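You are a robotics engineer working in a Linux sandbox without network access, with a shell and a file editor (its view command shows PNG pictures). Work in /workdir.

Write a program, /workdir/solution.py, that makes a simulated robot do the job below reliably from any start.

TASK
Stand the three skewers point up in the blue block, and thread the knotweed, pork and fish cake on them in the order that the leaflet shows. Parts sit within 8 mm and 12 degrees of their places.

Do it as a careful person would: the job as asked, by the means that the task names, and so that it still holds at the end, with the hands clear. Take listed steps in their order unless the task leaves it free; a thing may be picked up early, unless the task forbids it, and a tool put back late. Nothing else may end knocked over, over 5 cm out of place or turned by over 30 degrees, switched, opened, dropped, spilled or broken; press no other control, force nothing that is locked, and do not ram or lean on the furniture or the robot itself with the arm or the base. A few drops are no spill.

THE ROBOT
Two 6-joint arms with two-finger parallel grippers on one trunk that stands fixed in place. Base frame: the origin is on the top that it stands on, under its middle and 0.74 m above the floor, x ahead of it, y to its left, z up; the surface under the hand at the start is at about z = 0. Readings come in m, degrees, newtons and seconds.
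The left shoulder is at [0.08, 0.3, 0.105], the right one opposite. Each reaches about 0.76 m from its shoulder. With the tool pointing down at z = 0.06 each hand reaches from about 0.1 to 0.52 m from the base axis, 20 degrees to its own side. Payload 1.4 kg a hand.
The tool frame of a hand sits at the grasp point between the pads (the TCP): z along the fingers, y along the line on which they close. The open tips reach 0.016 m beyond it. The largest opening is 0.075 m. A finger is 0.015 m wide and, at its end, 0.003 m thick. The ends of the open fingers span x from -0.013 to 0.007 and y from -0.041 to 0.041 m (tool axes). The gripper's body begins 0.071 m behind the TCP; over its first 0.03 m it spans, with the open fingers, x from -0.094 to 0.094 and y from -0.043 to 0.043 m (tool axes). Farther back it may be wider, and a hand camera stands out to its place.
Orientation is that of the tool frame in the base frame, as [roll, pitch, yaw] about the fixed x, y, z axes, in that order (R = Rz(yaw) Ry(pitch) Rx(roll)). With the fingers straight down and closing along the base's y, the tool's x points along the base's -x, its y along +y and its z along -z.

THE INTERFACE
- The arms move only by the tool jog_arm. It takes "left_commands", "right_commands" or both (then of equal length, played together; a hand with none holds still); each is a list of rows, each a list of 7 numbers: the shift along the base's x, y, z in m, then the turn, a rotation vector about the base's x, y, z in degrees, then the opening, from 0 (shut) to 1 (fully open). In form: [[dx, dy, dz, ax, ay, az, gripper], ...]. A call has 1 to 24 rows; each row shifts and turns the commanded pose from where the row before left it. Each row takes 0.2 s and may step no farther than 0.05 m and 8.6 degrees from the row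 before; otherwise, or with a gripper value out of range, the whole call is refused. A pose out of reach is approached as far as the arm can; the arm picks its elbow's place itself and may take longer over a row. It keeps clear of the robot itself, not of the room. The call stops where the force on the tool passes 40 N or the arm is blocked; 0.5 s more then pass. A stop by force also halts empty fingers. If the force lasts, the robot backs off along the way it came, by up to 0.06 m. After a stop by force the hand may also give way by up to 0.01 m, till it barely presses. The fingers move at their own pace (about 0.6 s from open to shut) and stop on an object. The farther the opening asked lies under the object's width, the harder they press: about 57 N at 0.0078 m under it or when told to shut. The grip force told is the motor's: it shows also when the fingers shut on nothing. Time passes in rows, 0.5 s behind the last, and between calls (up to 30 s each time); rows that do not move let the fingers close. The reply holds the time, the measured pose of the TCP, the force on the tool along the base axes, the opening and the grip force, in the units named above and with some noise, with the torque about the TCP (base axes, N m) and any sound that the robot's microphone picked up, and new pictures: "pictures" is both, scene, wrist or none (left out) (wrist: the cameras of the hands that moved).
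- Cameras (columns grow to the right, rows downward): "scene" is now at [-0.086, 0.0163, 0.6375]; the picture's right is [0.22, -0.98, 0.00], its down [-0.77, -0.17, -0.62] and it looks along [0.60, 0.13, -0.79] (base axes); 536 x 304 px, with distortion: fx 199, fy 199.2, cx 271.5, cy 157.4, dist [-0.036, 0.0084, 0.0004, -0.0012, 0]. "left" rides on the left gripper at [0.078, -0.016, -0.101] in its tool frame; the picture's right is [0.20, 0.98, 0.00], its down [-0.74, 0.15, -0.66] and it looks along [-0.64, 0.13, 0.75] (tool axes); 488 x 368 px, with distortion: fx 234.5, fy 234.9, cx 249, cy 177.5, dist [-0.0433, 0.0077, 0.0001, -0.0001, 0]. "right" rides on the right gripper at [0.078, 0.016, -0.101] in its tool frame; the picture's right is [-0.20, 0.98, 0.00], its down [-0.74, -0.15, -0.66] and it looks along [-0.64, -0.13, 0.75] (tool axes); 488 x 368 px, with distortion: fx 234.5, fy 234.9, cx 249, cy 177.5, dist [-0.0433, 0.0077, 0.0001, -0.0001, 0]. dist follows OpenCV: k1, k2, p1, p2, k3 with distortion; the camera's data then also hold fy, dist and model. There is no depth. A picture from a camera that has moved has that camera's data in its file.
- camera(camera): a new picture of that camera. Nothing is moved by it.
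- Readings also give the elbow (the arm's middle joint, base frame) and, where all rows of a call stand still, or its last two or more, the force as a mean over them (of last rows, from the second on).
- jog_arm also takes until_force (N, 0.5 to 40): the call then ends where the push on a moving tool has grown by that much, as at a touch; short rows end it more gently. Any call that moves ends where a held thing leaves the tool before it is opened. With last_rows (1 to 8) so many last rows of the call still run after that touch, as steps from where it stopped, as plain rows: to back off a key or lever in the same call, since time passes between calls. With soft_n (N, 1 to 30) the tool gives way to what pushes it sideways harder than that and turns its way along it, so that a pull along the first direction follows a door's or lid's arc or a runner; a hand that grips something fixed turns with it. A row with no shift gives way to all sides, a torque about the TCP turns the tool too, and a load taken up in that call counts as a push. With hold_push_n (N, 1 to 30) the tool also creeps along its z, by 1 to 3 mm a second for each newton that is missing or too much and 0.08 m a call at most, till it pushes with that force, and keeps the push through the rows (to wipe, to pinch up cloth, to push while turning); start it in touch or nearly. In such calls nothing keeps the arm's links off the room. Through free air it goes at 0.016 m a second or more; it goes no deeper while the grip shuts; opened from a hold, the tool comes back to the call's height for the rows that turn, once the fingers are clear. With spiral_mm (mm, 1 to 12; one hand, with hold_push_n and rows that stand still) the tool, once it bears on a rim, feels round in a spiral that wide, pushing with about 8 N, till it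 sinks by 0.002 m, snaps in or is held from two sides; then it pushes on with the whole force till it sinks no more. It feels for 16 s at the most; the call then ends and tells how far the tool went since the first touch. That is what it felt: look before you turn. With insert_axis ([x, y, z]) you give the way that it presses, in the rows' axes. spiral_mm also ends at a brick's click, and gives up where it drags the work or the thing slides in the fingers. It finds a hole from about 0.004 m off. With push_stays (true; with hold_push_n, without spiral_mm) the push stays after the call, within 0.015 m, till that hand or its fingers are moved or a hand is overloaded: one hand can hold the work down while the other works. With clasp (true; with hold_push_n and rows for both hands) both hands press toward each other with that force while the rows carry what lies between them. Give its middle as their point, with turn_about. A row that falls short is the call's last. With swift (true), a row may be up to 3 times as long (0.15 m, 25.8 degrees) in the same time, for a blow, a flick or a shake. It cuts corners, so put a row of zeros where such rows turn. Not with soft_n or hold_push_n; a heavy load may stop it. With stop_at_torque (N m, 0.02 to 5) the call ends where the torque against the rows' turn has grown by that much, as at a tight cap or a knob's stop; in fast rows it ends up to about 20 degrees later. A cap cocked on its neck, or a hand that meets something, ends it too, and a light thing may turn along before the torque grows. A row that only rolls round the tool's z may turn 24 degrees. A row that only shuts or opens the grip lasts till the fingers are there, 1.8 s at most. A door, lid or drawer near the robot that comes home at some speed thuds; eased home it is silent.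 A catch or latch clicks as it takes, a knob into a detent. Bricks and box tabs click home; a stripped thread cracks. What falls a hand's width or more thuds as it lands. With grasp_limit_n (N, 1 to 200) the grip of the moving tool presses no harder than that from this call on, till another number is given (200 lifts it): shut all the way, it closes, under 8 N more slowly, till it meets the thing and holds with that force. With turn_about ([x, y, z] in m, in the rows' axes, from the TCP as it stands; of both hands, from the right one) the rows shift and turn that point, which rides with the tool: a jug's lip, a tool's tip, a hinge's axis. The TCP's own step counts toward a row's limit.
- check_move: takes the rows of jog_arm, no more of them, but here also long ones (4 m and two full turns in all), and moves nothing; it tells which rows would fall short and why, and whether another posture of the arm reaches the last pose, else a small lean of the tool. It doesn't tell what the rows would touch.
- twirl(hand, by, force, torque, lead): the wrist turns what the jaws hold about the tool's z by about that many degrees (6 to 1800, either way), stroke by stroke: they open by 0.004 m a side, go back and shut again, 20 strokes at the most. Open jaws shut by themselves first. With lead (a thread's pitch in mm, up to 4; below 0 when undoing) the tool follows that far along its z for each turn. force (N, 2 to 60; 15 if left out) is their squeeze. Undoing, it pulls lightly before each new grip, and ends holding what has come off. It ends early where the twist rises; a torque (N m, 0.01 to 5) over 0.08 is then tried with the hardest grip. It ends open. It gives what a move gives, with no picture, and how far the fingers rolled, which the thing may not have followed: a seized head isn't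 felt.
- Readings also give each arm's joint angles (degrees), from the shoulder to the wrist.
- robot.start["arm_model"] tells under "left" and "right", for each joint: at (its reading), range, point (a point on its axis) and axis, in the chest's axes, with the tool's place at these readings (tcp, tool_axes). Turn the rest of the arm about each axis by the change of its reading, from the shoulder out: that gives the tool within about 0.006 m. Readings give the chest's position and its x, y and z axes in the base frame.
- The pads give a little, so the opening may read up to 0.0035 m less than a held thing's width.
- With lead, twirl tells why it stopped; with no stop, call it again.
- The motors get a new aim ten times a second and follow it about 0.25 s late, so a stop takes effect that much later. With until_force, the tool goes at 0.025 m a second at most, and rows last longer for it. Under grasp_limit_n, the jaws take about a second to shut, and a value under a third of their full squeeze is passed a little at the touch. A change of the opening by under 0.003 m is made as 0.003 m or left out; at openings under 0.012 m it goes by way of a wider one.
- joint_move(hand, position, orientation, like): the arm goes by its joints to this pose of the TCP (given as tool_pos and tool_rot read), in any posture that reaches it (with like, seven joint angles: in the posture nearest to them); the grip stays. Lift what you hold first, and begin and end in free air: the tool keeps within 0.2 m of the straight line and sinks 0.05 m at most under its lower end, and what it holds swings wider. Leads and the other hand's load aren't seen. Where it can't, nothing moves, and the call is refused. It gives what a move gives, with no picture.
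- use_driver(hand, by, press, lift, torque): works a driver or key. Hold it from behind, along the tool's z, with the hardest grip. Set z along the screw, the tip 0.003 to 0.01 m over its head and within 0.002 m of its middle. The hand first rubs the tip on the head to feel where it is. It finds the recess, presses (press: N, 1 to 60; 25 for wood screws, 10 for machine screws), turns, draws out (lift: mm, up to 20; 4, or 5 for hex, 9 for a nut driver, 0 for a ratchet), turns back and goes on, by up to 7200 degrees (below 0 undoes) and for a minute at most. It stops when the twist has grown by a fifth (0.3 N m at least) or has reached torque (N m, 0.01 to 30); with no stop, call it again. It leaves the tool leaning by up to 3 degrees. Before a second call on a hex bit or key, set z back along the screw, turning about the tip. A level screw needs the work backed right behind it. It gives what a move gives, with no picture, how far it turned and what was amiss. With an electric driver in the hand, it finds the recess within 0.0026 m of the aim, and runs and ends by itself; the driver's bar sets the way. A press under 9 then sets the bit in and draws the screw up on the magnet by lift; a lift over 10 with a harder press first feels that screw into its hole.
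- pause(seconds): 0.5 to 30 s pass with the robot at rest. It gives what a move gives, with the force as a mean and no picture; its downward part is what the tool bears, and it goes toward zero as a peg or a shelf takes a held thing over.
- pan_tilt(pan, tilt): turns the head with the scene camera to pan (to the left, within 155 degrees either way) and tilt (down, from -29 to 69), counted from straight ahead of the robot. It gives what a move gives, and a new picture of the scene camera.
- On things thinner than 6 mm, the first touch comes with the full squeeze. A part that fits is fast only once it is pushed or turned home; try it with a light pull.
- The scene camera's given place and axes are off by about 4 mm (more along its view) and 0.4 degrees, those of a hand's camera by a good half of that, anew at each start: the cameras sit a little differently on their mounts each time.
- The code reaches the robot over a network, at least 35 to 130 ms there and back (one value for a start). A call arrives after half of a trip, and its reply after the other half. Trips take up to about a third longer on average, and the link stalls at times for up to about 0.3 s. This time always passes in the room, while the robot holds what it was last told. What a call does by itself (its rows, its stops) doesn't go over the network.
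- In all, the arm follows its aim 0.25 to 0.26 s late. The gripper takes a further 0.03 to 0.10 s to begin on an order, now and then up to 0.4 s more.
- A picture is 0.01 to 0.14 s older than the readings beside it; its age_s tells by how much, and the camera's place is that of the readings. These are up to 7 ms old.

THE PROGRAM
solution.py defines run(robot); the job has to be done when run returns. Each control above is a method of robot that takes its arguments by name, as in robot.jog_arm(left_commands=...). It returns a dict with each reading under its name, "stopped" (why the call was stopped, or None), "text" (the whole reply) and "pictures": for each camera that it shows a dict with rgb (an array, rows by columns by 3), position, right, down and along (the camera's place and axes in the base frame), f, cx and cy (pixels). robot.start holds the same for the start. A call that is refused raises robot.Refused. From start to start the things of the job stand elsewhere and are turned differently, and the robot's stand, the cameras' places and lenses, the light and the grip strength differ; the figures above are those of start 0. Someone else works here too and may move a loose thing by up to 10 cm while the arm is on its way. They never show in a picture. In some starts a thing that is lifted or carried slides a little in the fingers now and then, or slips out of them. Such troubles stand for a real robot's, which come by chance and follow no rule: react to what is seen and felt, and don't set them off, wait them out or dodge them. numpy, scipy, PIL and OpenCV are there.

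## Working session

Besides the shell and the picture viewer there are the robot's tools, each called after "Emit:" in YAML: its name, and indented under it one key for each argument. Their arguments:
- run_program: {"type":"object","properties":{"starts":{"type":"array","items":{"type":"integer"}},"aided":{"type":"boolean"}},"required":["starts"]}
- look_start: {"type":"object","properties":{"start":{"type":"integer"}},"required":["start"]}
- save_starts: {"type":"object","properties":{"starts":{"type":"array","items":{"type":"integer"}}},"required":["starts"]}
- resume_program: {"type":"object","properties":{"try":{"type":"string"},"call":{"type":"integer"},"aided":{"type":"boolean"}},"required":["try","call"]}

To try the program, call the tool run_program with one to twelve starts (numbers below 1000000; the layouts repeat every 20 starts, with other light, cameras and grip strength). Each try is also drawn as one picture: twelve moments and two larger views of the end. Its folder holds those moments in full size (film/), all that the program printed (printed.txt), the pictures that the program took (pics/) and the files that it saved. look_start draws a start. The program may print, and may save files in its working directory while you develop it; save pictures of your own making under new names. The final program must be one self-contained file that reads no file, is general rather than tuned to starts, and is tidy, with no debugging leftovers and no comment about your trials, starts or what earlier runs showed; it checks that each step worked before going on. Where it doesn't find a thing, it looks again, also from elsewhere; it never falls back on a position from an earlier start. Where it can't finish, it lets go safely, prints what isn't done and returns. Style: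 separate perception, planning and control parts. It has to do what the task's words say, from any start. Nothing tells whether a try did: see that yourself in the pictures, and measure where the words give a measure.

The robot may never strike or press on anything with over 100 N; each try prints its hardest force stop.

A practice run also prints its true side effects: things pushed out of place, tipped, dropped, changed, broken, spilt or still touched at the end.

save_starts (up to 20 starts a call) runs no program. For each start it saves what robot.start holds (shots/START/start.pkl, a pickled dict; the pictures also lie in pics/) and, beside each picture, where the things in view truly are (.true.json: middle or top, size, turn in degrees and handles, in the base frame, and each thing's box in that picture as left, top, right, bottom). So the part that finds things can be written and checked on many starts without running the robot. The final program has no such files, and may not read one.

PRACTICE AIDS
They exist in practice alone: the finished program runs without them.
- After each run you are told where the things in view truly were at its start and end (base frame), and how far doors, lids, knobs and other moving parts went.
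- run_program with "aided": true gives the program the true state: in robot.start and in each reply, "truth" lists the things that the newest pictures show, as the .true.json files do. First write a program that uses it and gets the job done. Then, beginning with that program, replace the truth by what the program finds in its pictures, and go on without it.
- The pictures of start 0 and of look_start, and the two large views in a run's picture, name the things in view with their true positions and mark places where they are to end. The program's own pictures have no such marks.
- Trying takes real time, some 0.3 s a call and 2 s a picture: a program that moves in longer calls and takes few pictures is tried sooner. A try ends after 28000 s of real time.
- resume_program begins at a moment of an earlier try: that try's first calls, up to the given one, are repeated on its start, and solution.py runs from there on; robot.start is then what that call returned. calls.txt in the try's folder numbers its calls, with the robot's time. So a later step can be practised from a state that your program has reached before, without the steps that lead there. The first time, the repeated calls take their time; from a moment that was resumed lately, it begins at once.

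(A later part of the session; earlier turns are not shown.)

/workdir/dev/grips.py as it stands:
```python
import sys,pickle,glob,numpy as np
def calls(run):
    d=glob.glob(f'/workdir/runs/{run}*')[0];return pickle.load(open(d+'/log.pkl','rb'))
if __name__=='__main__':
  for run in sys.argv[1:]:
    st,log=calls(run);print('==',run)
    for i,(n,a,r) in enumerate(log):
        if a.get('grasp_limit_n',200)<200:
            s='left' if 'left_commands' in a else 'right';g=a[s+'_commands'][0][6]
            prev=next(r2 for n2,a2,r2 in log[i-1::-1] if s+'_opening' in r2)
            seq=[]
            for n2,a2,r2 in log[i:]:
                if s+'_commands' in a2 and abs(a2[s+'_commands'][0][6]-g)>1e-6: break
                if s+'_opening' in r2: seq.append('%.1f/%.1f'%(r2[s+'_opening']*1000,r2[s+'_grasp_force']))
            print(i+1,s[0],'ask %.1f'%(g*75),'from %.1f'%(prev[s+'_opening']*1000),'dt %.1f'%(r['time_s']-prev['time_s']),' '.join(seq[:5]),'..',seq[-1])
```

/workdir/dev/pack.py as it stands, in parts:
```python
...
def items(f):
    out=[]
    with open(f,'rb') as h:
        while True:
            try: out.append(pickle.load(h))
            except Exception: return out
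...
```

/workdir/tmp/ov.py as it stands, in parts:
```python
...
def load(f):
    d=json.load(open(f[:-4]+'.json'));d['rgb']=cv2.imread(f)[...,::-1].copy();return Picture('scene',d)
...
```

Emit:
run_program:
  starts: [52,53,54,55,56,57,58,59,60,61,62,63]

```text
start 52: the program ran to its end; ended at 981 s after 596 calls; force stops 0; side effects: none; picture: runs/035_start52/film.png
truly, at the start (base frame, m): blue skewer block middle [0.271, -0.018, 0.02], turned -54.0 degrees; bamboo skewer middle [0.225, 0.162, 0.081], turned -100.0 degrees; bamboo skewer middle [0.275, 0.153, 0.081], turned -100.0 degrees; bamboo skewer middle [0.324, 0.144, 0.081], turned -100.0 degrees; pork roll middle [0.228, -0.198, 0.012], turned -90.0 degrees; knotweed ring middle [0.228, 0.367, 0.013], turned -90.0 degrees; pork roll middle [0.228, -0.25, 0.012], turned -90.0 degrees; knotweed ring middle [0.228, 0.315, 0.013], turned -90.0 degrees; knotweed ring middle [0.228, 0.263, 0.013], turned -90.0 degrees; fish cake ring middle [0.292, -0.198, 0.012], turned -90.0 degrees; knotweed ring middle [0.292, 0.367, 0.013], turned -90.0 degrees; pork roll middle [0.228, -0.302, 0.012], turned -90.0 degrees; fish cake ring middle [0.292, -0.25, 0.012], turned -90.0 degrees; knotweed ring middle [0.292, 0.315, 0.013], turned -90.0 degrees; fish cake ring middle [0.294, -0.315, 0.012], turned -14.0 degrees; knotweed ring middle [0.292, 0.263, 0.013], turned -90.0 degrees
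truly, at the end (base frame, m): blue skewer block middle [0.271, -0.018, 0.02], turned -54.0 degrees; bamboo skewer middle [0.305, -0.069, 0.084], turned -54.0 degrees; bamboo skewer middle [0.271, -0.018, 0.084], turned -56.0 degrees; pork roll middle [0.235, 0.033, 0.097], turned -102.0 degrees; pork roll middle [0.235, 0.032, 0.051], turned -116.0 degrees; knotweed ring middle [0.305, -0.069, 0.12], turned 133.0 degrees; knotweed ring middle [0.27, -0.019, 0.052], turned 154.0 degrees; fish cake ring middle [0.27, -0.018, 0.075], turned -57.0 degrees; knotweed ring middle [0.234, 0.034, 0.12], turned 111.0 degrees; pork roll middle [0.269, -0.017, 0.121], turned 24.0 degrees; fish cake ring middle [0.307, -0.069, 0.051], turned -21.0 degrees; knotweed ring middle [0.304, -0.069, 0.074], turned -56.0 degrees; fish cake ring middle [0.306, -0.069, 0.097], turned 64.0 degrees; knotweed ring middle [0.233, 0.033, 0.074], turned 159.0 degrees; knotweed ring tray middle [0.26, 0.315, 0.009], turned -90.0 degrees; pork roll tray middle [0.26, -0.25, 0.009], turned -90.0 degrees
[126] Setback: the right arm does not get to its goal.
[596] Done.
wall 1762 sim 1594 cpu 131 calls 596 pics 188 MB 282

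start 53: the program ran to its end; ended at 992 s after 608 calls; force stops 0; side effects: none; picture: runs/035_start53/film.png
truly, at the start (base frame, m): blue skewer block middle [0.322, -0.018, 0.02], turned 90.0 degrees; bamboo skewer middle [0.267, 0.151, 0.081], turned -91.0 degrees; bamboo skewer middle [0.317, 0.151, 0.081], turned -91.0 degrees; bamboo skewer middle [0.367, 0.151, 0.081], turned -91.0 degrees; pork roll middle [0.262, -0.208, 0.012], turned -89.0 degrees; knotweed ring middle [0.278, 0.367, 0.013], turned -90.0 degrees; pork roll middle [0.3, -0.253, 0.012], turned -104.0 degrees; knotweed ring middle [0.267, 0.284, 0.01], turned -52.0 degrees; knotweed ring middle [0.307, 0.266, 0.01], turned -128.0 degrees; fish cake ring middle [0.326, -0.206, 0.012], turned -89.0 degrees; knotweed ring middle [0.342, 0.367, 0.013], turned -90.0 degrees; pork roll middle [0.295, -0.319, 0.012], turned -108.0 degrees; fish cake ring middle [0.352, -0.245, 0.012], turned -34.0 degrees; knotweed ring middle [0.342, 0.315, 0.013], turned -90.0 degrees; fish cake ring middle [0.346, -0.315, 0.012], turned -118.0 degrees; knotweed ring middle [0.351, 0.264, 0.01], turned 91.0 degrees
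truly, at the end (base frame, m): blue skewer block middle [0.322, -0.018, 0.02], turned 90.0 degrees; bamboo skewer middle [0.32, -0.08, 0.084], turned -90.0 degrees; bamboo skewer middle [0.322, -0.018, 0.084], turned -92.0 degrees; bamboo skewer middle [0.319, 0.042, 0.084], turned -90.0 degrees; pork roll middle [0.32, -0.018, 0.121], turned -106.0 degrees; pork roll middle [0.319, 0.045, 0.051], turned 41.0 degrees; knotweed ring middle [0.318, -0.08, 0.12], turned 117.0 degrees; fish cake ring middle [0.321, -0.016, 0.075], turned -16.0 degrees; pork roll middle [0.318, 0.041, 0.097], turned 28.0 degrees; fish cake ring middle [0.322, -0.078, 0.051], turned -14.0 degrees; fish cake ring middle [0.32, -0.078, 0.097], turned -41.0 degrees; knotweed ring middle [0.319, 0.041, 0.12], turned -168.0 degrees; knotweed ring tray middle [0.31, 0.316, 0.009], turned -90.0 degrees; pork roll tray middle [0.299, -0.259, 0.009], turned -88.0 degrees; skewer holder middle [0.319, 0.151, 0.013], turned -90.0 degrees; skewer leaflet middle [0.587, -0.041, 0.133], turned -91.0 degrees
[608] Done.
wall 1785 sim 1614 cpu 127 calls 608 pics 192 MB 280

start 54: the program ran to its end; ended at 1302 s after 768 calls; force stops 0; side effects: none; picture: runs/035_start54/film.png
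truly, at the start (base frame, m): blue skewer block middle [0.235, 0.076, 0.02], turned 34.0 degrees; bamboo skewer middle [0.214, 0.212, 0.081], turned -86.0 degrees; bamboo skewer middle [0.264, 0.216, 0.081], turned -86.0 degrees; bamboo skewer middle [0.314, 0.22, 0.081], turned -86.0 degrees; pork roll middle [0.228, -0.148, 0.012], turned -90.0 degrees; pork roll middle [0.228, -0.2, 0.012], turned -90.0 degrees; knotweed ring middle [0.228, 0.365, 0.013], turned -90.0 degrees; knotweed ring middle [0.228, 0.313, 0.013], turned -90.0 degrees; fish cake ring middle [0.292, -0.148, 0.012], turned -90.0 degrees; knotweed ring middle [0.292, 0.417, 0.013], turned -90.0 degrees; pork roll middle [0.228, -0.252, 0.012], turned -90.0 degrees; fish cake ring middle [0.292, -0.2, 0.012], turned -90.0 degrees; knotweed ring middle [0.296, 0.378, 0.01], turned 115.0 degrees; fish cake ring middle [0.292, -0.252, 0.012], turned -90.0 degrees; knotweed ring middle [0.28, 0.311, 0.01], turned 127.0 degrees; skewer holder middle [0.266, 0.216, 0.013], turned -86.0 degrees
truly, at the end (base frame, m): blue skewer block middle [0.235, 0.076, 0.02], turned 34.0 degrees; bamboo skewer middle [0.182, 0.043, 0.084], turned -146.0 degrees; bamboo skewer middle [0.236, 0.075, 0.084], turned -146.0 degrees; bamboo skewer middle [0.287, 0.109, 0.084], turned -148.0 degrees; pork roll middle [0.288, 0.108, 0.051], turned -109.0 degrees; knotweed ring middle [0.284, 0.109, 0.074], turned 146.0 degrees; pork roll middle [0.287, 0.107, 0.097], turned -34.0 degrees; knotweed ring middle [0.181, 0.041, 0.074], turned 124.0 degrees; fish cake ring middle [0.18, 0.044, 0.097], turned 127.0 degrees; knotweed ring middle [0.236, 0.076, 0.098], turned 137.0 degrees; pork roll middle [0.238,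 0.073, 0.121], turned -5.0 degrees; fish cake ring middle [0.183, 0.041, 0.051], turned 15.0 degrees; knotweed ring middle [0.285, 0.108, 0.12], turned 81.0 degrees; fish cake ring middle [0.235, 0.075, 0.075], turned -47.0 degrees; knotweed ring middle [0.182, 0.045, 0.12], turned 61.0 degrees; knotweed ring tray middle [0.26, 0.365, 0.009], turned -90.0 degrees
[305] Setback: the right arm has stopped: stopped in row 15 (right hand): the held thing left the tool; the commanded pose is now the measured one.
[533] Setback: the fish cake is not as it was.
[558] Setback: the fish cake is not as it was.
[768] Done.
wall 2168 sim 1955 cpu 172 calls 768 pics 250 MB 295

start 55: the program ran to its end; ended at 1073 s after 606 calls; force stops 0; side effects: none; picture: runs/035_start55/film.png
truly, at the start (base frame, m): blue skewer block middle [0.211, 0.13, 0.02], turned 171.0 degrees; bamboo skewer middle [0.202, 0.273, 0.081], turned -92.0 degrees; bamboo skewer middle [0.252, 0.272, 0.081], turned -92.0 degrees; bamboo skewer middle [0.302, 0.27, 0.081], turned -92.0 degrees; pork roll middle [0.228, -0.098, 0.012], turned -90.0 degrees; knotweed ring middle [0.228, 0.467, 0.013], turned -90.0 degrees; pork roll middle [0.228, -0.15, 0.012], turned -90.0 degrees; knotweed ring middle [0.224, 0.428, 0.01], turned -159.0 degrees; knotweed ring middle [0.228, 0.363, 0.013], turned -90.0 degrees; fish cake ring middle [0.292, -0.098, 0.012], turned -90.0 degrees; knotweed ring middle [0.292, 0.467, 0.013], turned -90.0 degrees; pork roll middle [0.228, -0.202, 0.012], turned -90.0 degrees; fish cake ring middle [0.292, -0.15, 0.012], turned -90.0 degrees; knotweed ring middle [0.268, 0.432, 0.01], turned 141.0 degrees; fish cake ring middle [0.292, -0.202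, 0.012], turned -90.0 degrees; knotweed ring middle [0.265, 0.359, 0.01], turned -168.0 degrees
truly, at the end (base frame, m): blue skewer block middle [0.211, 0.13, 0.02], turned 171.0 degrees; bamboo skewer middle [0.272, 0.12, 0.084], turned 174.0 degrees; bamboo skewer middle [0.21, 0.13, 0.084], turned 171.0 degrees; pork roll middle [0.147, 0.138, 0.097], turned -67.0 degrees; pork roll middle [0.208, 0.129, 0.121], turned 12.0 degrees; knotweed ring middle [0.273, 0.119, 0.12], turned 88.0 degrees; fish cake ring middle [0.208, 0.131, 0.075], turned -76.0 degrees; pork roll middle [0.149, 0.14, 0.051], turned -67.0 degrees; fish cake ring middle [0.271, 0.121, 0.051], turned -52.0 degrees; knotweed ring middle [0.147, 0.137, 0.12], turned 163.0 degrees; fish cake ring middle [0.271, 0.12, 0.097], turned 32.0 degrees; knotweed ring tray middle [0.26, 0.415, 0.009], turned -90.0 degrees; skewer holder middle [0.253, 0.274, 0.013], turned -92.0 degrees; pork roll tray middle [0.26, -0.15, 0.009], turned -90.0 degrees; skewer leaflet middle [0.5, 0.091, 0.133], turned -90.0 degrees
[168] Setback: the holder is not where it was.
[606] Done.
wall 1895 sim 1736 cpu 127 calls 606 pics 196 MB 281

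start 56: the program ran to its end; ended at 869 s after 542 calls; force stops 0; side effects: none; picture: runs/035_start56/film.png
truly, at the start (base frame, m): blue skewer block middle [0.279, 0.053, 0.02], turned 66.0 degrees; bamboo skewer middle [0.282, 0.201, 0.081], turned -88.0 degrees; bamboo skewer middle [0.332, 0.203, 0.081], turned -88.0 degrees; bamboo skewer middle [0.382, 0.205, 0.081], turned -88.0 degrees; pork roll middle [0.278, -0.148, 0.012], turned -90.0 degrees; knotweed ring middle [0.278, 0.417, 0.013], turned -90.0 degrees; pork roll middle [0.278, -0.2, 0.012], turned -90.0 degrees; knotweed ring middle [0.301, 0.364, 0.01], turned -7.0 degrees; knotweed ring middle [0.278, 0.313, 0.013], turned -90.0 degrees; fish cake ring middle [0.342, -0.148, 0.012], turned -90.0 degrees; knotweed ring middle [0.342, 0.417, 0.013], turned -90.0 degrees; pork roll middle [0.278, -0.252, 0.012], turned -90.0 degrees; fish cake ring middle [0.342, -0.2, 0.012], turned -90.0 degrees; knotweed ring middle [0.342, 0.365, 0.013], turned -90.0 degrees; fish cake ring middle [0.342, -0.252, 0.012], turned -90.0 degrees; knotweed ring middle [0.342, 0.313, 0.013], turned -90.0 degrees
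truly, at the end (base frame, m): blue skewer block middle [0.279, 0.053, 0.02], turned 66.0 degrees; bamboo skewer middle [0.251, -0.004, 0.084], turned -114.0 degrees; bamboo skewer middle [0.279, 0.053, 0.084], turned -112.0 degrees; bamboo skewer middle [0.304, 0.11, 0.084], turned -120.0 degrees; pork roll middle [0.302, 0.111, 0.051], turned -146.0 degrees; knotweed ring middle [0.251, -0.006, 0.074], turned 148.0 degrees; pork roll middle [0.301, 0.11, 0.097], turned -137.0 degrees; knotweed ring middle [0.249, -0.005, 0.12], turned 114.0 degrees; knotweed ring middle [0.305, 0.11, 0.12], turned -157.0 degrees; fish cake ring middle [0.25, -0.003, 0.097], turned -116.0 degrees; knotweed ring middle [0.277, 0.052, 0.098], turned 174.0 degrees; pork roll middle [0.278, 0.053, 0.121], turned -11.0 degrees; fish cake ring middle [0.278, 0.052, 0.075], turned -104.0 degrees; knotweed ring middle [0.305, 0.109, 0.074], turned -167.0 degrees; fish cake ring middle [0.253, -0.003, 0.051], turned -18.0 degrees; knotweed ring middle [0.278, 0.053, 0.052], turned -166.0 degrees
[542] Done.
wall 1585 sim 1440 cpu 109 calls 542 pics 172 MB 273

start 57: the program ran to its end; ended at 968 s after 590 calls; force stops 0; side effects: none; picture: runs/035_start57/film.png
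truly, at the start (base frame, m): blue skewer block middle [0.194, 0.002, 0.02], turned 125.0 degrees; bamboo skewer middle [0.184, 0.147, 0.081], turned -91.0 degrees; bamboo skewer middle [0.234, 0.147, 0.081], turned -91.0 degrees; bamboo skewer middle [0.284, 0.146, 0.081], turned -91.0 degrees; pork roll middle [0.194, -0.187, 0.012], turned -88.0 degrees; pork roll middle [0.196, -0.239, 0.012], turned -88.0 degrees; knotweed ring middle [0.174, 0.329, 0.013], turned -91.0 degrees; knotweed ring middle [0.199, 0.286, 0.01], turned 126.0 degrees; fish cake ring middle [0.258, -0.185, 0.012], turned -88.0 degrees; knotweed ring middle [0.239, 0.38, 0.013], turned -91.0 degrees; pork roll middle [0.2, -0.308, 0.012], turned 73.0 degrees; fish cake ring middle [0.26, -0.237, 0.012], turned -88.0 degrees; knotweed ring middle [0.22, 0.32, 0.01], turned 21.0 degrees; fish cake ring middle [0.261, -0.289, 0.012], turned -88.0 degrees; knotweed ring middle [0.255, 0.305, 0.01], turned -116.0 degrees; pork roll tray middle [0.228, -0.238, 0.009], turned -88.0 degrees
truly, at the end (base frame, m): blue skewer block middle [0.194, 0.002, 0.02], turned 125.0 degrees; bamboo skewer middle [0.229, -0.049, 0.084], turned -55.0 degrees; bamboo skewer middle [0.157, 0.051, 0.084], turned 125.0 degrees; bamboo skewer middle [0.194, 0.001, 0.084], turned 125.0 degrees; pork roll middle [0.158, 0.052, 0.051], turned -67.0 degrees; knotweed ring middle [0.157, 0.051, 0.074], turned 66.0 degrees; pork roll middle [0.155, 0.05, 0.097], turned 69.0 degrees; knotweed ring middle [0.228, -0.05, 0.12], turned 22.0 degrees; knotweed ring middle [0.231, -0.048, 0.074], turned 50.0 degrees; fish cake ring middle [0.227, -0.05, 0.051], turned -83.0 degrees; knotweed ring middle [0.193, 0.002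, 0.052], turned 82.0 degrees; pork roll middle [0.193, 0.002, 0.121], turned -138.0 degrees; fish cake ring middle [0.194, 0.002, 0.075], turned -8.0 degrees; knotweed ring middle [0.155, 0.051, 0.12], turned 97.0 degrees; fish cake ring middle [0.228, -0.048, 0.097], turned 15.0 degrees; knotweed ring middle [0.195, 0.001, 0.098], turned 32.0 degrees
[590] Done.
wall 1820 sim 1657 cpu 116 calls 590 pics 184 MB 282

start 58: the program ran to its end; ended at 908 s after 579 calls; force stops 0; side effects: none; picture: runs/035_start58/film.png
truly, at the start (base frame, m): blue skewer block middle [0.263, -0.005, 0.02], turned -71.0 degrees; bamboo skewer middle [0.26, 0.146, 0.081], turned -83.0 degrees; bamboo skewer middle [0.31, 0.152, 0.081], turned -83.0 degrees; bamboo skewer middle [0.359, 0.157, 0.081], turned -83.0 degrees; pork roll middle [0.278, -0.198, 0.012], turned -90.0 degrees; knotweed ring middle [0.278, 0.367, 0.013], turned -90.0 degrees; pork roll middle [0.278, -0.25, 0.012], turned -90.0 degrees; knotweed ring middle [0.275, 0.3, 0.01], turned 75.0 degrees; knotweed ring middle [0.278, 0.263, 0.013], turned -90.0 degrees; fish cake ring middle [0.342, -0.198, 0.012], turned -90.0 degrees; knotweed ring middle [0.342, 0.367, 0.013], turned -90.0 degrees; pork roll middle [0.278, -0.302, 0.012], turned -90.0 degrees; fish cake ring middle [0.353, -0.251, 0.012], turned -157.0 degrees; knotweed ring middle [0.342, 0.315, 0.013], turned -90.0 degrees; fish cake ring middle [0.342, -0.302, 0.012], turned -90.0 degrees; knotweed ring middle [0.342, 0.263, 0.013], turned -90.0 degrees
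truly, at the end (base frame, m): blue skewer block middle [0.263, -0.005, 0.02], turned -71.0 degrees; bamboo skewer middle [0.283, -0.063, 0.084], turned -71.0 degrees; bamboo skewer middle [0.262, -0.004, 0.084], turned -68.0 degrees; pork roll middle [0.244, 0.053, 0.051], turned -41.0 degrees; pork roll middle [0.243, 0.054, 0.097], turned -52.0 degrees; knotweed ring middle [0.281, -0.063, 0.12], turned 81.0 degrees; fish cake ring middle [0.262, -0.002, 0.075], turned -65.0 degrees; knotweed ring middle [0.241, 0.055, 0.12], turned 122.0 degrees; pork roll middle [0.262, -0.006, 0.121], turned -9.0 degrees; fish cake ring middle [0.283, -0.063, 0.097], turned -102.0 degrees; fish cake ring middle [0.28, -0.063, 0.051], turned -32.0 degrees; knotweed ring tray middle [0.31, 0.315, 0.009], turned -90.0 degrees; pork roll tray middle [0.31, -0.25, 0.009], turned -90.0 degrees; skewer holder middle [0.313, 0.153, 0.013], turned -83.0 degrees
[579] Done.
wall 1593 sim 1434 cpu 119 calls 579 pics 188 MB 278

start 59: the program ran to its end; ended at 916 s after 549 calls; force stops 0; side effects: none; picture: runs/035_start59/film.png
truly, at the start (base frame, m): blue skewer block middle [0.269, 0.021, 0.02], turned -163.0 degrees; bamboo skewer middle [0.253, 0.22, 0.081], turned -90.0 degrees; bamboo skewer middle [0.303, 0.22, 0.081], turned -90.0 degrees; bamboo skewer middle [0.353, 0.22, 0.081], turned -90.0 degrees; pork roll middle [0.278, -0.148, 0.012], turned -90.0 degrees; knotweed ring middle [0.278, 0.417, 0.013], turned -90.0 degrees; pork roll middle [0.294, -0.194, 0.012], turned -161.0 degrees; knotweed ring middle [0.311, 0.356, 0.01], turned -65.0 degrees; knotweed ring middle [0.272, 0.324, 0.01], turned -4.0 degrees; fish cake ring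 middle [0.342, -0.148, 0.012], turned -90.0 degrees; knotweed ring middle [0.342, 0.417, 0.013], turned -90.0 degrees; pork roll middle [0.278, -0.252, 0.012], turned -90.0 degrees; fish cake ring middle [0.342, -0.2, 0.012], turned -90.0 degrees; knotweed ring middle [0.36, 0.348, 0.01], turned -74.0 degrees; fish cake ring middle [0.342, -0.252, 0.012], turned -90.0 degrees; knotweed ring middle [0.342, 0.313, 0.013], turned -90.0 degrees
truly, at the end (base frame, m): blue skewer block middle [0.269, 0.021, 0.02], turned -163.0 degrees; bamboo skewer middle [0.21, 0.005, 0.084], turned -162.0 degrees; bamboo skewer middle [0.27, 0.021, 0.084], turned -166.0 degrees; bamboo skewer middle [0.329, 0.039, 0.084], turned -168.0 degrees; pork roll middle [0.331, 0.039, 0.051], turned -166.0 degrees; pork roll middle [0.328, 0.039, 0.097], turned -132.0 degrees; knotweed ring middle [0.269, 0.02, 0.098], turned 140.0 degrees; knotweed ring middle [0.209, 0.007, 0.12], turned 54.0 degrees; fish cake ring middle [0.212, 0.004, 0.051], turned -105.0 degrees; knotweed ring middle [0.209, 0.006, 0.074], turned 109.0 degrees; pork roll middle [0.269, 0.02, 0.121], turned 15.0 degrees; fish cake ring middle [0.267, 0.021, 0.075], turned -35.0 degrees; knotweed ring middle [0.328, 0.037, 0.12], turned 74.0 degrees; fish cake ring middle [0.208, 0.007, 0.097], turned -63.0 degrees; knotweed ring tray middle [0.31, 0.365, 0.009], turned -90.0 degrees; pork roll tray middle [0.31, -0.2, 0.009], turned -90.0 degrees
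[549] Done.
wall 1574 sim 1436 cpu 105 calls 549 pics 172 MB 269

start 60: the program ran to its end; ended at 961 s after 626 calls; force stops 0; side effects: none; picture: runs/035_start60/film.png
truly, at the start (base frame, m): blue skewer block middle [0.259, -0.026, 0.02], turned 24.0 degrees; bamboo skewer middle [0.28, 0.093, 0.081], turned -90.0 degrees; bamboo skewer middle [0.33, 0.092, 0.081], turned -90.0 degrees; bamboo skewer middle [0.38, 0.092, 0.081], turned -90.0 degrees; pork roll middle [0.283, -0.243, 0.012], turned -85.0 degrees; knotweed ring middle [0.267, 0.317, 0.013], turned -81.0 degrees; pork roll middle [0.288, -0.295, 0.012], turned -85.0 degrees; knotweed ring middle [0.275, 0.266, 0.013], turned -81.0 degrees; knotweed ring middle [0.284, 0.215, 0.013], turned -81.0 degrees; fish cake ring middle [0.347, -0.238, 0.012], turned -85.0 degrees; knotweed ring middle [0.33, 0.328, 0.013], turned -81.0 degrees; pork roll middle [0.302, -0.363, 0.012], turned 35.0 degrees; fish cake ring middle [0.375, -0.295, 0.012], turned -177.0 degrees; knotweed ring middle [0.338, 0.276, 0.013], turned -81.0 degrees; fish cake ring middle [0.334, -0.303, 0.012], turned 174.0 degrees; knotweed ring middle [0.309, 0.249, 0.01], turned 167.0 degrees
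truly, at the end (base frame, m): blue skewer block middle [0.259, -0.026, 0.02], turned 24.0 degrees; bamboo skewer middle [0.26, -0.026, 0.084], turned -156.0 degrees; bamboo skewer middle [0.317, -0.001, 0.084], turned -156.0 degrees; pork roll middle [0.316, 0.001, 0.051], turned -61.0 degrees; knotweed ring middle [0.315, -0.001, 0.074], turned 152.0 degrees; pork roll middle [0.316, 0.001, 0.097], turned -14.0 degrees; fish cake ring middle [0.202, -0.051, 0.051], turned 26.0 degrees; knotweed ring middle [0.203, -0.05, 0.12], turned 136.0 degrees; pork roll middle [0.259, -0.026, 0.121], turned 166.0 degrees; fish cake ring middle [0.202, -0.049, 0.097], turned -120.0 degrees; knotweed ring middle [0.201, -0.051, 0.074], turned -82.0 degrees; fish cake ring middle [0.26, -0.025, 0.075], turned -135.0 degrees; knotweed ring middle [0.317, 0.0, 0.12], turned 132.0 degrees; pork roll tray middle [0.32, -0.293, 0.009], turned -85.0 degrees; knotweed ring tray middle [0.307, 0.271, 0.009], turned -81.0 degrees; skewer holder middle [0.331, 0.091, 0.013], turned -90.0 degrees
[626] Done.
wall 1699 sim 1539 cpu 127 calls 626 pics 198 MB 280

start 61: the program ran to its end; ended at 1002 s after 636 calls; force stops 0; side effects: none; picture: runs/035_start61/film.png
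truly, at the start (base frame, m): blue skewer block middle [0.354, 0.057, 0.02], turned -99.0 degrees; bamboo skewer middle [0.267, 0.207, 0.081], turned -91.0 degrees; bamboo skewer middle [0.317, 0.206, 0.081], turned -91.0 degrees; bamboo skewer middle [0.367, 0.206, 0.081], turned -91.0 degrees; pork roll middle [0.278, -0.148, 0.012], turned -90.0 degrees; pork roll middle [0.278, -0.2, 0.012], turned -90.0 degrees; knotweed ring middle [0.299, 0.395, 0.01], turned 70.0 degrees; knotweed ring middle [0.267, 0.361, 0.01], turned 87.0 degrees; fish cake ring middle [0.342, -0.148, 0.012], turned -90.0 degrees; knotweed ring middle [0.34, 0.429, 0.013], turned -96.0 degrees; pork roll middle [0.278, -0.252, 0.012], turned -90.0 degrees; fish cake ring middle [0.342, -0.2, 0.012], turned -90.0 degrees; knotweed ring middle [0.334, 0.377, 0.013], turned -96.0 degrees; fish cake ring middle [0.342, -0.252, 0.012], turned -90.0 degrees; knotweed ring middle [0.343, 0.328, 0.01], turned 67.0 degrees; skewer holder middle [0.319, 0.206, 0.013], turned -91.0 degrees
truly, at the end (base frame, m): blue skewer block middle [0.354, 0.057, 0.02], turned -99.0 degrees; bamboo skewer middle [0.354, 0.058, 0.084], turned -97.0 degrees; bamboo skewer middle [0.363, 0.119, 0.084], turned -102.0 degrees; pork roll middle [0.361, 0.118, 0.051], turned -4.0 degrees; pork roll middle [0.354, 0.06, 0.121], turned -120.0 degrees; knotweed ring middle [0.344, -0.004, 0.12], turned 154.0 degrees; fish cake ring middle [0.345, -0.003, 0.051], turned -17.0 degrees; knotweed ring middle [0.343, -0.006, 0.074], turned 120.0 degrees; pork roll middle [0.361, 0.12, 0.097], turned 39.0 degrees; fish cake ring middle [0.344, -0.004, 0.097], turned -115.0 degrees; fish cake ring middle [0.354,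 0.057, 0.075], turned 9.0 degrees; knotweed ring middle [0.362, 0.119, 0.12], turned 158.0 degrees; knotweed ring tray middle [0.302, 0.381, 0.009], turned -96.0 degrees; pork roll tray middle [0.31, -0.2, 0.009], turned -90.0 degrees; skewer holder middle [0.319, 0.206, 0.013], turned -91.0 degrees
[636] Done.
wall 1791 sim 1599 cpu 148 calls 636 pics 200 MB 275

start 62: the program ran to its end; ended at 987 s after 640 calls; force stops 0; side effects: ks pork1 broken; picture: runs/035_start62/film.png
truly, at the start (base frame, m): blue skewer block middle [0.291, -0.023, 0.02], turned -43.0 degrees; bamboo skewer middle [0.25, 0.149, 0.081], turned -99.0 degrees; bamboo skewer middle [0.299, 0.141, 0.081], turned -99.0 degrees; bamboo skewer middle [0.348, 0.133, 0.081], turned -99.0 degrees; pork roll middle [0.276, -0.199, 0.012], turned -85.0 degrees; knotweed ring middle [0.25, 0.37, 0.013], turned -69.0 degrees; pork roll middle [0.28, -0.251, 0.012], turned -85.0 degrees; knotweed ring middle [0.269, 0.321, 0.013], turned -69.0 degrees; knotweed ring middle [0.294, 0.288, 0.01], turned 28.0 degrees; fish cake ring middle [0.34, -0.194, 0.012], turned -85.0 degrees; knotweed ring middle [0.31, 0.393, 0.013], turned -69.0 degrees; pork roll middle [0.285, -0.303, 0.012], turned -85.0 degrees; fish cake ring middle [0.344, -0.245, 0.012], turned -85.0 degrees; knotweed ring middle [0.329, 0.345, 0.013], turned -69.0 degrees; fish cake ring middle [0.346, -0.309, 0.012], turned 90.0 degrees; knotweed ring middle [0.363, 0.296, 0.01], turned 81.0 degrees
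truly, at the end (base frame, m): blue skewer block middle [0.291, -0.023, 0.02], turned -43.0 degrees; bamboo skewer middle [0.245, 0.018, 0.084], turned -39.0 degrees; bamboo skewer middle [0.335, -0.067, 0.084], turned -42.0 degrees; pork roll middle [0.245, 0.018, 0.051], turned -32.0 degrees; knotweed ring middle [0.333, -0.068, 0.074], turned 168.0 degrees; pork roll middle [0.244, 0.02, 0.097], turned -2.0 degrees; knotweed ring middle [0.29, -0.024, 0.052], turned -168.0 degrees; knotweed ring middle [0.246, 0.019, 0.12], turned 109.0 degrees; fish cake ring middle [0.333, -0.067, 0.051], turned -32.0 degrees; pork roll middle [0.29, -0.023, 0.121], turned -6.0 degrees; fish cake ring middle [0.291, -0.024, 0.075], turned -61.0 degrees; knotweed ring middle [0.246, 0.017, 0.074], turned 169.0 degrees; fish cake ring middle [0.334, -0.066, 0.097], turned 168.0 degrees; knotweed ring middle [0.334, -0.067, 0.12], turned 175.0 degrees; knotweed ring tray middle [0.3, 0.332, 0.009], turned -69.0 degrees; pork roll tray middle [0.312, -0.248, 0.009], turned -85.0 degrees
[640] Done.
wall 1808 sim 1643 cpu 123 calls 640 pics 196 MB 281

start 63: the program ran to its end; ended at 907 s after 577 calls; force stops 0; side effects: none; picture: runs/035_start63/film.png
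truly, at the start (base frame, m): blue skewer block middle [0.261, 0.009, 0.02], turned -14.0 degrees; bamboo skewer middle [0.236, 0.212, 0.081], turned -93.0 degrees; bamboo skewer middle [0.286, 0.209, 0.081], turned -93.0 degrees; bamboo skewer middle [0.336, 0.207, 0.081], turned -93.0 degrees; pork roll middle [0.228, -0.148, 0.012], turned -90.0 degrees; pork roll middle [0.228, -0.2, 0.012], turned -90.0 degrees; knotweed ring middle [0.228, 0.365, 0.013], turned -90.0 degrees; knotweed ring middle [0.228, 0.313, 0.013], turned -90.0 degrees; fish cake ring middle [0.292, -0.148, 0.012], turned -90.0 degrees; knotweed ring middle [0.292, 0.417, 0.013], turned -90.0 degrees; pork roll middle [0.228, -0.252, 0.012], turned -90.0 degrees; fish cake ring middle [0.292, -0.2, 0.012], turned -90.0 degrees; knotweed ring middle [0.292, 0.365, 0.013], turned -90.0 degrees; fish cake ring middle [0.267, -0.251, 0.012], turned 89.0 degrees; knotweed ring middle [0.314, 0.313, 0.01], turned 83.0 degrees; skewer holder middle [0.289, 0.209, 0.013], turned -93.0 degrees
truly, at the end (base frame, m): blue skewer block middle [0.261, 0.009, 0.02], turned -14.0 degrees; bamboo skewer middle [0.32, -0.006, 0.084], turned 169.0 degrees; bamboo skewer middle [0.259, 0.009, 0.084], turned 161.0 degrees; pork roll middle [0.198, 0.025, 0.051], turned -46.0 degrees; pork roll middle [0.198, 0.025, 0.097], turned -74.0 degrees; knotweed ring middle [0.319, -0.008, 0.074], turned 173.0 degrees; fish cake ring middle [0.32, -0.007, 0.097], turned -25.0 degrees; knotweed ring middle [0.199, 0.023, 0.12], turned 74.0 degrees; pork roll middle [0.257, 0.01, 0.121], turned -12.0 degrees; fish cake ring middle [0.257, 0.01, 0.075], turned -43.0 degrees; fish cake ring middle [0.32, -0.006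, 0.051], turned 157.0 degrees; knotweed ring middle [0.321, -0.005, 0.12], turned 73.0 degrees; knotweed ring tray middle [0.26, 0.365, 0.009], turned -90.0 degrees; pork roll tray middle [0.26, -0.2, 0.009], turned -90.0 degrees; skewer holder middle [0.289, 0.208, 0.013], turned -93.0 degrees; skewer leaflet middle [0.532, 0.005, 0.133], turned -79.0 degrees
[577] Done.
wall 1736 sim 1571 cpu 126 calls 577 pics 194 MB 282
```

```bash
cd /workdir; export OPENBLAS_NUM_THREADS=1; cat dev/pack.py; python3 dev/pack.py >/dev/null; ls runs/035_start62; grep -n -A14 "PICK.*pork" runs/035_start62/notes.txt | cut -c1-220 | grep -v "stand m\|watcher"
```

```text
import glob,pickle,os
def items(f):
    out=[]
    with open(f,'rb') as h:
        while True:
            try: out.append(pickle.load(h))
            except Exception: return out
for f in glob.glob('/workdir/runs/*/log.stream'):
    x=items(f);pickle.dump((x[0],x[1:]),open(f[:-6]+'pkl','wb'));os.remove(f)
for f in glob.glob('/workdir/runs/*/fits.stream'):
    pickle.dump(items(f),open(f[:-6]+'pkl','wb'));os.remove(f)
calls.txt
film
film.png
fits.pkl
log.pkl
notes.txt
pics
printed.txt
solution.py
55:[228] PICK right pork [ 286.9 -197.9   12. ] tilt 30 az 12 rating 0.0167 open 0.039 m 0.84
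56-[242]   grasped 0.0245 1.0
58-[250]   held pork m 0.91 tool [-0.5  1.1  9.2] ang -31.6 block [-61.2  -0.3 180.3] lean [-0.4  1.8]  F [1.0, 2.1, 1.9] op 0.0245 1.3
60-[254]   held pork m 0.74 tool [-0.2  0.2  9.9] ang -32.1 block [-61.1  -1.2  80.6] lean [-0.5  1.5]  F [0.4, 0.2, -0.1] op 0.0245 1.9
61-[258]   stack True m 0.83 [-61.3  -1.3  51.6]
62-[258] PICK left knotweed [277.1 323.5  13. ] tilt 30 az 48 rating 0.0161 open 0.03 m 0.86
63-[268]   grasped 0.0163 6.9
65-[277]   held knotweed m 0.81 tool [-1.5 -0.3  8.5] ang -33.7 block [  1.1   1.4 182. ] lean [ 4.3 -0.2]  F [0.7, -0.9, 1.1] op 0.0163 7.1
67-[283]   held knotweed m 0.83 tool [-2.   0.   9.1] ang -32.1 block [  0.3  -0.4 180.1] lean [2.1 1. ]  F [-0.4, -1.1, 0.5] op 0.0163 7.1
69-[287]   held knotweed m 0.56 tool [-2.5 -0.3  8.9] ang -27.6 block [-0.8  0.1 87.3] lean [-2.7  1.6]  F [-0.5, -0.3, 1.1] op 0.0163 6.9
--
111:[435] PICK right pork [ 290.7 -251.4   12. ] tilt 30 az -30 rating 0.0203 open 0.039 m 0.75
112-[457]   grasped 0.0232 0.7
114-[466]   held pork m 0.83 tool [-2.1 -0.8 11.7] ang -31.0 block [-61.2   2.5 180.3] lean [0.9 1.1]  F [2.2, 3.8, 1.7] op 0.0235 0.9
116-[470]   held pork m 0.81 tool [-1.3 -0.6 11.3] ang -31.2 block [-62.   -0.6 179.1] lean [1.  1.5]  F [0.1, 0.7, -0.7] op 0.0235 1.0
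118-[473]   held pork m 0.82 tool [-0.9  0.4 11.6] ang -32.0 block [-63.2  -1.2 100. ] lean [-0.3  1.7]  F [-0.3, -0.3, 1.8] op 0.0235 1.5
119-[477]   stack True m 0.70 [-63.2  -0.7  97.7]
120-[477] PICK left knotweed [317.7 398.4  13. ] tilt 30 az 60 rating 0.0193 open 0.03 m 0.93
121-[489]   grasped 0.017 10.5
123-[496]   held knotweed m 0.70 tool [0.9 0.2 7. ] ang -29.3 block [ -2.   -1.7 183.4] lean [-0.5  1.2]  F [0.7, -0.2, 1.4] op 0.0165 8.2
125-[502]   held knotweed m 0.74 tool [0.6 0.3 6.6] ang -30.0 block [  1.1   0.8 180.9] lean [ 0.1 -0.2]  F [-1.4, 1.5, -1.8] op 0.0165 7.9
--
147:[567] PICK right pork [ 296.1 -302.8   12. ] tilt 30 az -30 rating 0.0212 open 0.039 m 0.81
148-[582]   grasped 0.024 1.5
150-[590]   held pork m 0.79 tool [-0.3 -0.9 10.3] ang -31.6 block [  2.1  -0.1 178.3] lean [-0.4  1.9]  F [0.2, 1.2, 0.8] op 0.024 1.2
152-[596]   held pork m 0.80 tool [-0.8 -0.6 10.6] ang -31.3 block [ -0.3   0.5 179.8] lean [0.3 1.6]  F [-3.2, -1.3, -3.2] op 0.024 0.7
154-[599]   held pork m 0.77 tool [-0.1  0.2 10.4] ang -31.9 block [ -0.3  -0.2 123.1] lean [0.4 2.1]  F [0.1, 0.6, -0.7] op 0.024 1.0
155-[603]   stack True m 0.72 [ -1.   -0.3 121.3]
156-[603] PICK left knotweed [374.3 297.8  10. ] tilt 10 az 38 rating 0.0052 open 0.03 m 0.70
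157-[614]   grasped 0.016 10.7
159-[623]   held knotweed m 0.83 tool [-2.8  1.8  9.8] ang -102.2 block [ 61.9  -2.  177.9] lean [1.5 1.9]  F [-0.4, -3.0, 0.4] op 0.016 10.0
161-[629]   held knotweed m 0.87 tool [-2.6  2.3  9.8] ang -103.2 block [ 60.8  -1.8 178.6] lean [2.4 3. ]  F [0.9, 0.2, -0.1] op 0.016 10.1
```

```bash
cd /workdir; sed -n 1,40p dev/replay.py; cat dev/tr.py
```

```text
"""Replays a run's log through the current code (as far as the calls agree)."""
import sys,pickle,glob,os,time
os.environ['OPENBLAS_NUM_THREADS']='1'
sys.path.insert(0,'/workdir/dev')
import numpy as np
class End(BaseException): pass
class Fake:
    class Refused(Exception): pass
    def __init__(s,run,upto=None,strict=False):
        d=glob.glob(f'/workdir/runs/{run}*')[0];s.start,s.log=pickle.load(open(d+'/log.pkl','rb'));s.i=0;s.upto=upto or len(s.log);s.dir=d
    def __getattr__(s,n):
        def f(**a):
            if s.i>=s.upto: raise End('end')
            m,b,r=s.log[s.i]
            if m!=n or set(a)!=set(b) or (n=='camera' and a!=b): raise End(f'diverged at {s.i+1}: {n} {list(a)} vs {m} {list(b)}')
            s.i+=1;return r
        return f
def replay(run,upto=None,quiet=False,setup=None):
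    import wrap,sol
    fk=Fake(run,upto);wrap.F=open(os.devnull,'w') if quiet else sys.stdout;wrap.REC=wrap.Rec(fk)
    if not getattr(wrap,'done',0): wrap.install();wrap.done=1;sol.print=lambda *a:wrap.note('PRINT',*a)
    if setup: setup(wrap,sol)
    try: sol.run(wrap.REC)
    except End as e: print(e)
    except Exception:
        import traceback;print(traceback.format_exc()[-900:])
    return wrap.JOB,fk
if __name__=='__main__':
    replay(sys.argv[1],int(sys.argv[2]) if len(sys.argv)>2 else None)
"""tr.py run name a b: true places of a kind of thing"""
import sys;sys.path.insert(0,'/workdir/dev')
from grips import *
st,log=calls(sys.argv[1]);a0,b0=map(int,sys.argv[3:5]);seen=set()
for i,(n,a,r) in enumerate(log):
    for t in r.get('truth',[]):
        if sys.argv[2] in t['name'] and 'tray' not in t['name'].replace(sys.argv[2],''):
            k=(tuple(t['centre']),t['yaw'],t['tilt'])
            if k not in seen and a0<=i+1<=b0: print(i+1,t['name'][:8],*k)
            if i+1>=a0-30: seen.add(k)
```

```bash
cd /workdir; cat > tmp/pg.py <<'E'
import pickle,glob,sys
for d in sorted(glob.glob(f'runs/{sys.argv[1]}_*')):
    st,log=pickle.load(open(d+'/log.pkl','rb'));out=[];last=-9
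    for i,(n,a,r) in enumerate(log):
        if a.get('grasp_limit_n')==1:
            s='left' if 'left_commands' in a else 'right'
            out.append(('| ' if i>last+3 else '')+'%.1f/%.1f'%(r[s+'_opening']*1000,r[s+'_grasp_force'])+'!'*bool(r['stopped']));last=i
    print(d[-2:],*out)
E
python3 tmp/pg.py 035; python3 - <<'E'
import pickle
st,log=pickle.load(open('/workdir/runs/035_start62/log.pkl','rb'))
for i in range(436,460):
    n,a,r=log[i];c=a.get('right_commands',[[0]*7]);print(i+1,n,len(c),round(c[-1][6]*75,1),a.get('grasp_limit_n'),r.get('time_s'),r.get('right_opening'),r.get('right_grasp_force'),r.get('right_wrist_force'),r.get('right_tool_pos'),r.get('stopped'))
E
```

```text
52 | 24.4/1.3 | 24.2/2.4 | 24.4/1.8
53 | 24.1/1.2 | 25.8/0.9! 24.1/1.6 | 24.3/1.9
54 | 24.2/1.3 | 24.4/1.8 | 24.4/3.0 25.2/0.0 25.2/0.0 25.4/0.2 24.6/1.7
55 | 24.0/0.5 25.1/0.2 24.3/1.1 | 24.3/1.1 | 24.3/1.4
56 | 24.6/0.8 | 24.2/1.5 | 24.6/3.2 25.0/1.4 24.6/2.9 25.0/1.8 24.2/1.2
57 | 24.4/1.5 | 24.8/0.8 24.1/1.1 | 24.1/0.6 24.4/1.1
58 | 24.4/1.9 | 24.9/2.0 24.2/1.6 | 24.0/2.0
59 | 24.2/1.3 | 25.2/1.5 24.6/1.8 | 24.8/1.5 24.0/1.7
60 | 24.1/1.1 | 24.9/1.3 24.4/2.6 24.8/1.2 24.5/5.2 24.4/1.3 | 25.2/1.2 24.6/1.9
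61 | 25.5/1.6 24.7/1.1 | 24.3/0.7 | 27.0/0.9 24.3/2.5
62 | 25.3/1.3 24.5/1.0 | 25.3/0.1 24.3/0.0 24.3/0.0 24.3/0.0 25.3/0.0 23.2/0.7 | 24.8/1.5 24.0/1.5
63 | 25.2/1.2 24.6/1.2 | 24.1/1.7 | 24.4/2.1
437 jog_arm 24 39.0 None 658.8 0.039 0.0 [-0.3, 0.3, -0.4] [0.2797, -0.225, 0.0858] None
438 jog_arm 7 39.0 None 661.0 0.039 0.0 [2.3, 2.9, 1.4] [0.2723, -0.2472, 0.0644] None
439 camera 1 0 None None None None None None None
440 jog_arm 3 39.0 None 662.8 0.039 0.0 [0.1, 1.3, 1.6] [0.2734, -0.2472, 0.0543] None
441 jog_arm 2 39.0 None 663.7 0.039 0.0 [0.1, -0.2, 0.3] [0.2726, -0.2485, 0.0534] None
442 jog_arm 2 39.0 None 664.7 0.039 0.0 [-0.3, -0.7, 0.6] [0.2731, -0.2478, 0.0528] None
443 jog_arm 2 39.0 None 665.7 0.039 0.0 [-0.5, -0.3, 1.1] [0.2724, -0.2469, 0.0519] None
444 jog_arm 5 39.0 None 667.2 0.039 0.0 [-0.1, 0.9, 0.0] [0.2745, -0.2473, 0.021] None
445 jog_arm 2 39.0 None 668.2 0.039 0.1 [0.9, 0.1, -0.6] [0.2722, -0.2478, 0.0199] None
446 jog_arm 2 34.1 200 669.2 0.034 0.0 [0.8, -0.6, 1.0] [0.2722, -0.2475, 0.02] None
447 jog_arm 1 25.5 1 670.9 0.0253 0.1 [1.0, -0.1, 0.3] [0.2719, -0.2478, 0.02] None
448 jog_arm 2 34.1 200 671.9 0.0343 0.1 [-1.0, -0.4, -1.2] [0.2716, -0.2488, 0.0198] None
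449 jog_arm 1 25.5 1 673.0 0.0243 0.0 [-1.2, -0.9, -0.6] [0.2714, -0.248, 0.0196] None
450 jog_arm 2 34.1 200 674.0 0.0343 0.0 [-0.3, -0.8, -0.5] [0.2714, -0.2481, 0.0196] None
451 jog_arm 1 25.5 1 675.2 0.0243 0.0 [-0.2, -0.7, -0.3] [0.2715, -0.2479, 0.0195] None
452 jog_arm 2 34.1 200 676.3 0.0343 0.0 [-0.9, 0.3, 0.6] [0.2715, -0.248, 0.0195] None
453 jog_arm 1 25.5 1 677.5 0.0243 0.0 [0.8, 0.2, 0.6] [0.2714, -0.2479, 0.0197] None
454 jog_arm 2 34.1 200 678.6 0.0343 0.1 [-0.3, -0.5, -0.1] [0.2711, -0.2482, 0.0196] None
455 jog_arm 1 25.5 1 679.6 0.0253 0.0 [0.0, 0.2, 0.0] [0.2709, -0.2479, 0.0196] None
456 jog_arm 2 33.6 200 680.8 0.0333 0.1 [-0.7, 0.2, 0.1] [0.271, -0.2482, 0.0196] None
457 jog_arm 1 25.0 1 681.9 0.0232 0.7 [0.6, 0.0, 0.2] [0.2711, -0.248, 0.0196] None
458 jog_arm 8 25.0 None 684.1 0.0235 1.8 [1.4, -0.5, -1.1] [0.272, -0.2482, 0.0648] None
459 jog_arm 1 0 None 689.6 0.0235 1.5 [0.4, -0.3, -0.8] [0.2721, -0.2481, 0.0649] None
460 jog_arm 16 25.0 None 693.4 0.0235 0.5 [-0.3, 0.1, -0.8] [0.2423, 0.0092, 0.1964] None
```

```bash
cd /workdir; cat > tmp/pd.py <<'E'
import pickle,glob,sys,collections
H=collections.Counter();L=[]
for run in sys.argv[1:]:
  for d in sorted(glob.glob(f'runs/{run}_*')):
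    st,log=pickle.load(open(d+'/log.pkl','rb'))
    idx=[i for i,(n,a,r) in enumerate(log) if a.get('grasp_limit_n')==1 and 'right_commands' in a]
    for j,i in enumerate(idx):
        r=log[i][2];dt=round(r['time_s']-log[i-1][2]['time_s'],1);H[dt]+=1
        f=lambda k:'%.1f/%.1f'%(log[k][2]['right_opening']*1000,log[k][2]['right_grasp_force'])
        if dt>=1.6 or r['right_grasp_force']>6: L.append((dt,d[5:],i+1,f(i),'then',*[f(k) for k in idx[j+1:j+4]]))
print(sorted(H.items()))
for l in sorted(L): print(*l)
E
python3 tmp/pd.py 034 035
```

```text
[(0.9, 28), (1.0, 66), (1.1, 173), (1.2, 610), (1.3, 64), (1.4, 83), (1.5, 10), (1.6, 3), (1.7, 5), (1.8, 2), (1.9, 2)]
1.2 034_start18 362 18.9/15.7 then 23.4/0.1 23.4/0.2 23.4/0.1
1.5 034_start3 497 25.8/13.1 then 24.1/2.3 24.5/1.3 23.8/1.3
1.6 034_start15 138 24.2/3.7 then 24.2/1.6 24.6/1.7 23.8/1.9
1.6 034_start16 176 24.9/1.0 then 25.2/1.2 24.4/2.1 24.6/0.7
1.6 034_start18 261 25.3/11.7 then 26.6/0.8 24.6/1.4 24.0/2.1
1.7 034_start16 108 24.1/1.2 then 24.6/2.1 23.8/1.4 24.1/1.6
1.7 034_start16 420 25.2/0.9 then 24.4/0.8 24.4/3.0 23.8/1.3
1.7 034_start47 350 25.8/0.0 then 24.2/1.6 24.2/0.7 24.7/1.5
1.7 034_start9 53 25.8/0.8 then 25.1/1.5 24.3/2.0 24.5/1.0
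1.7 035_start62 447 25.3/0.1 then 24.3/0.0 24.3/0.0 24.3/0.0
1.8 034_start47 397 25.8/1.0 then 24.2/2.0 24.5/1.6 23.8/1.8
1.8 034_start9 196 23.4/2.7 then 24.3/1.5 24.5/0.3 23.8/1.3
1.9 034_start25 230 25.0/0.1 then 25.0/0.0 23.9/0.1 23.9/0.1
1.9 034_start3 186 25.8/0.0 then 23.8/0.1 23.8/0.0 24.8/0.1
```

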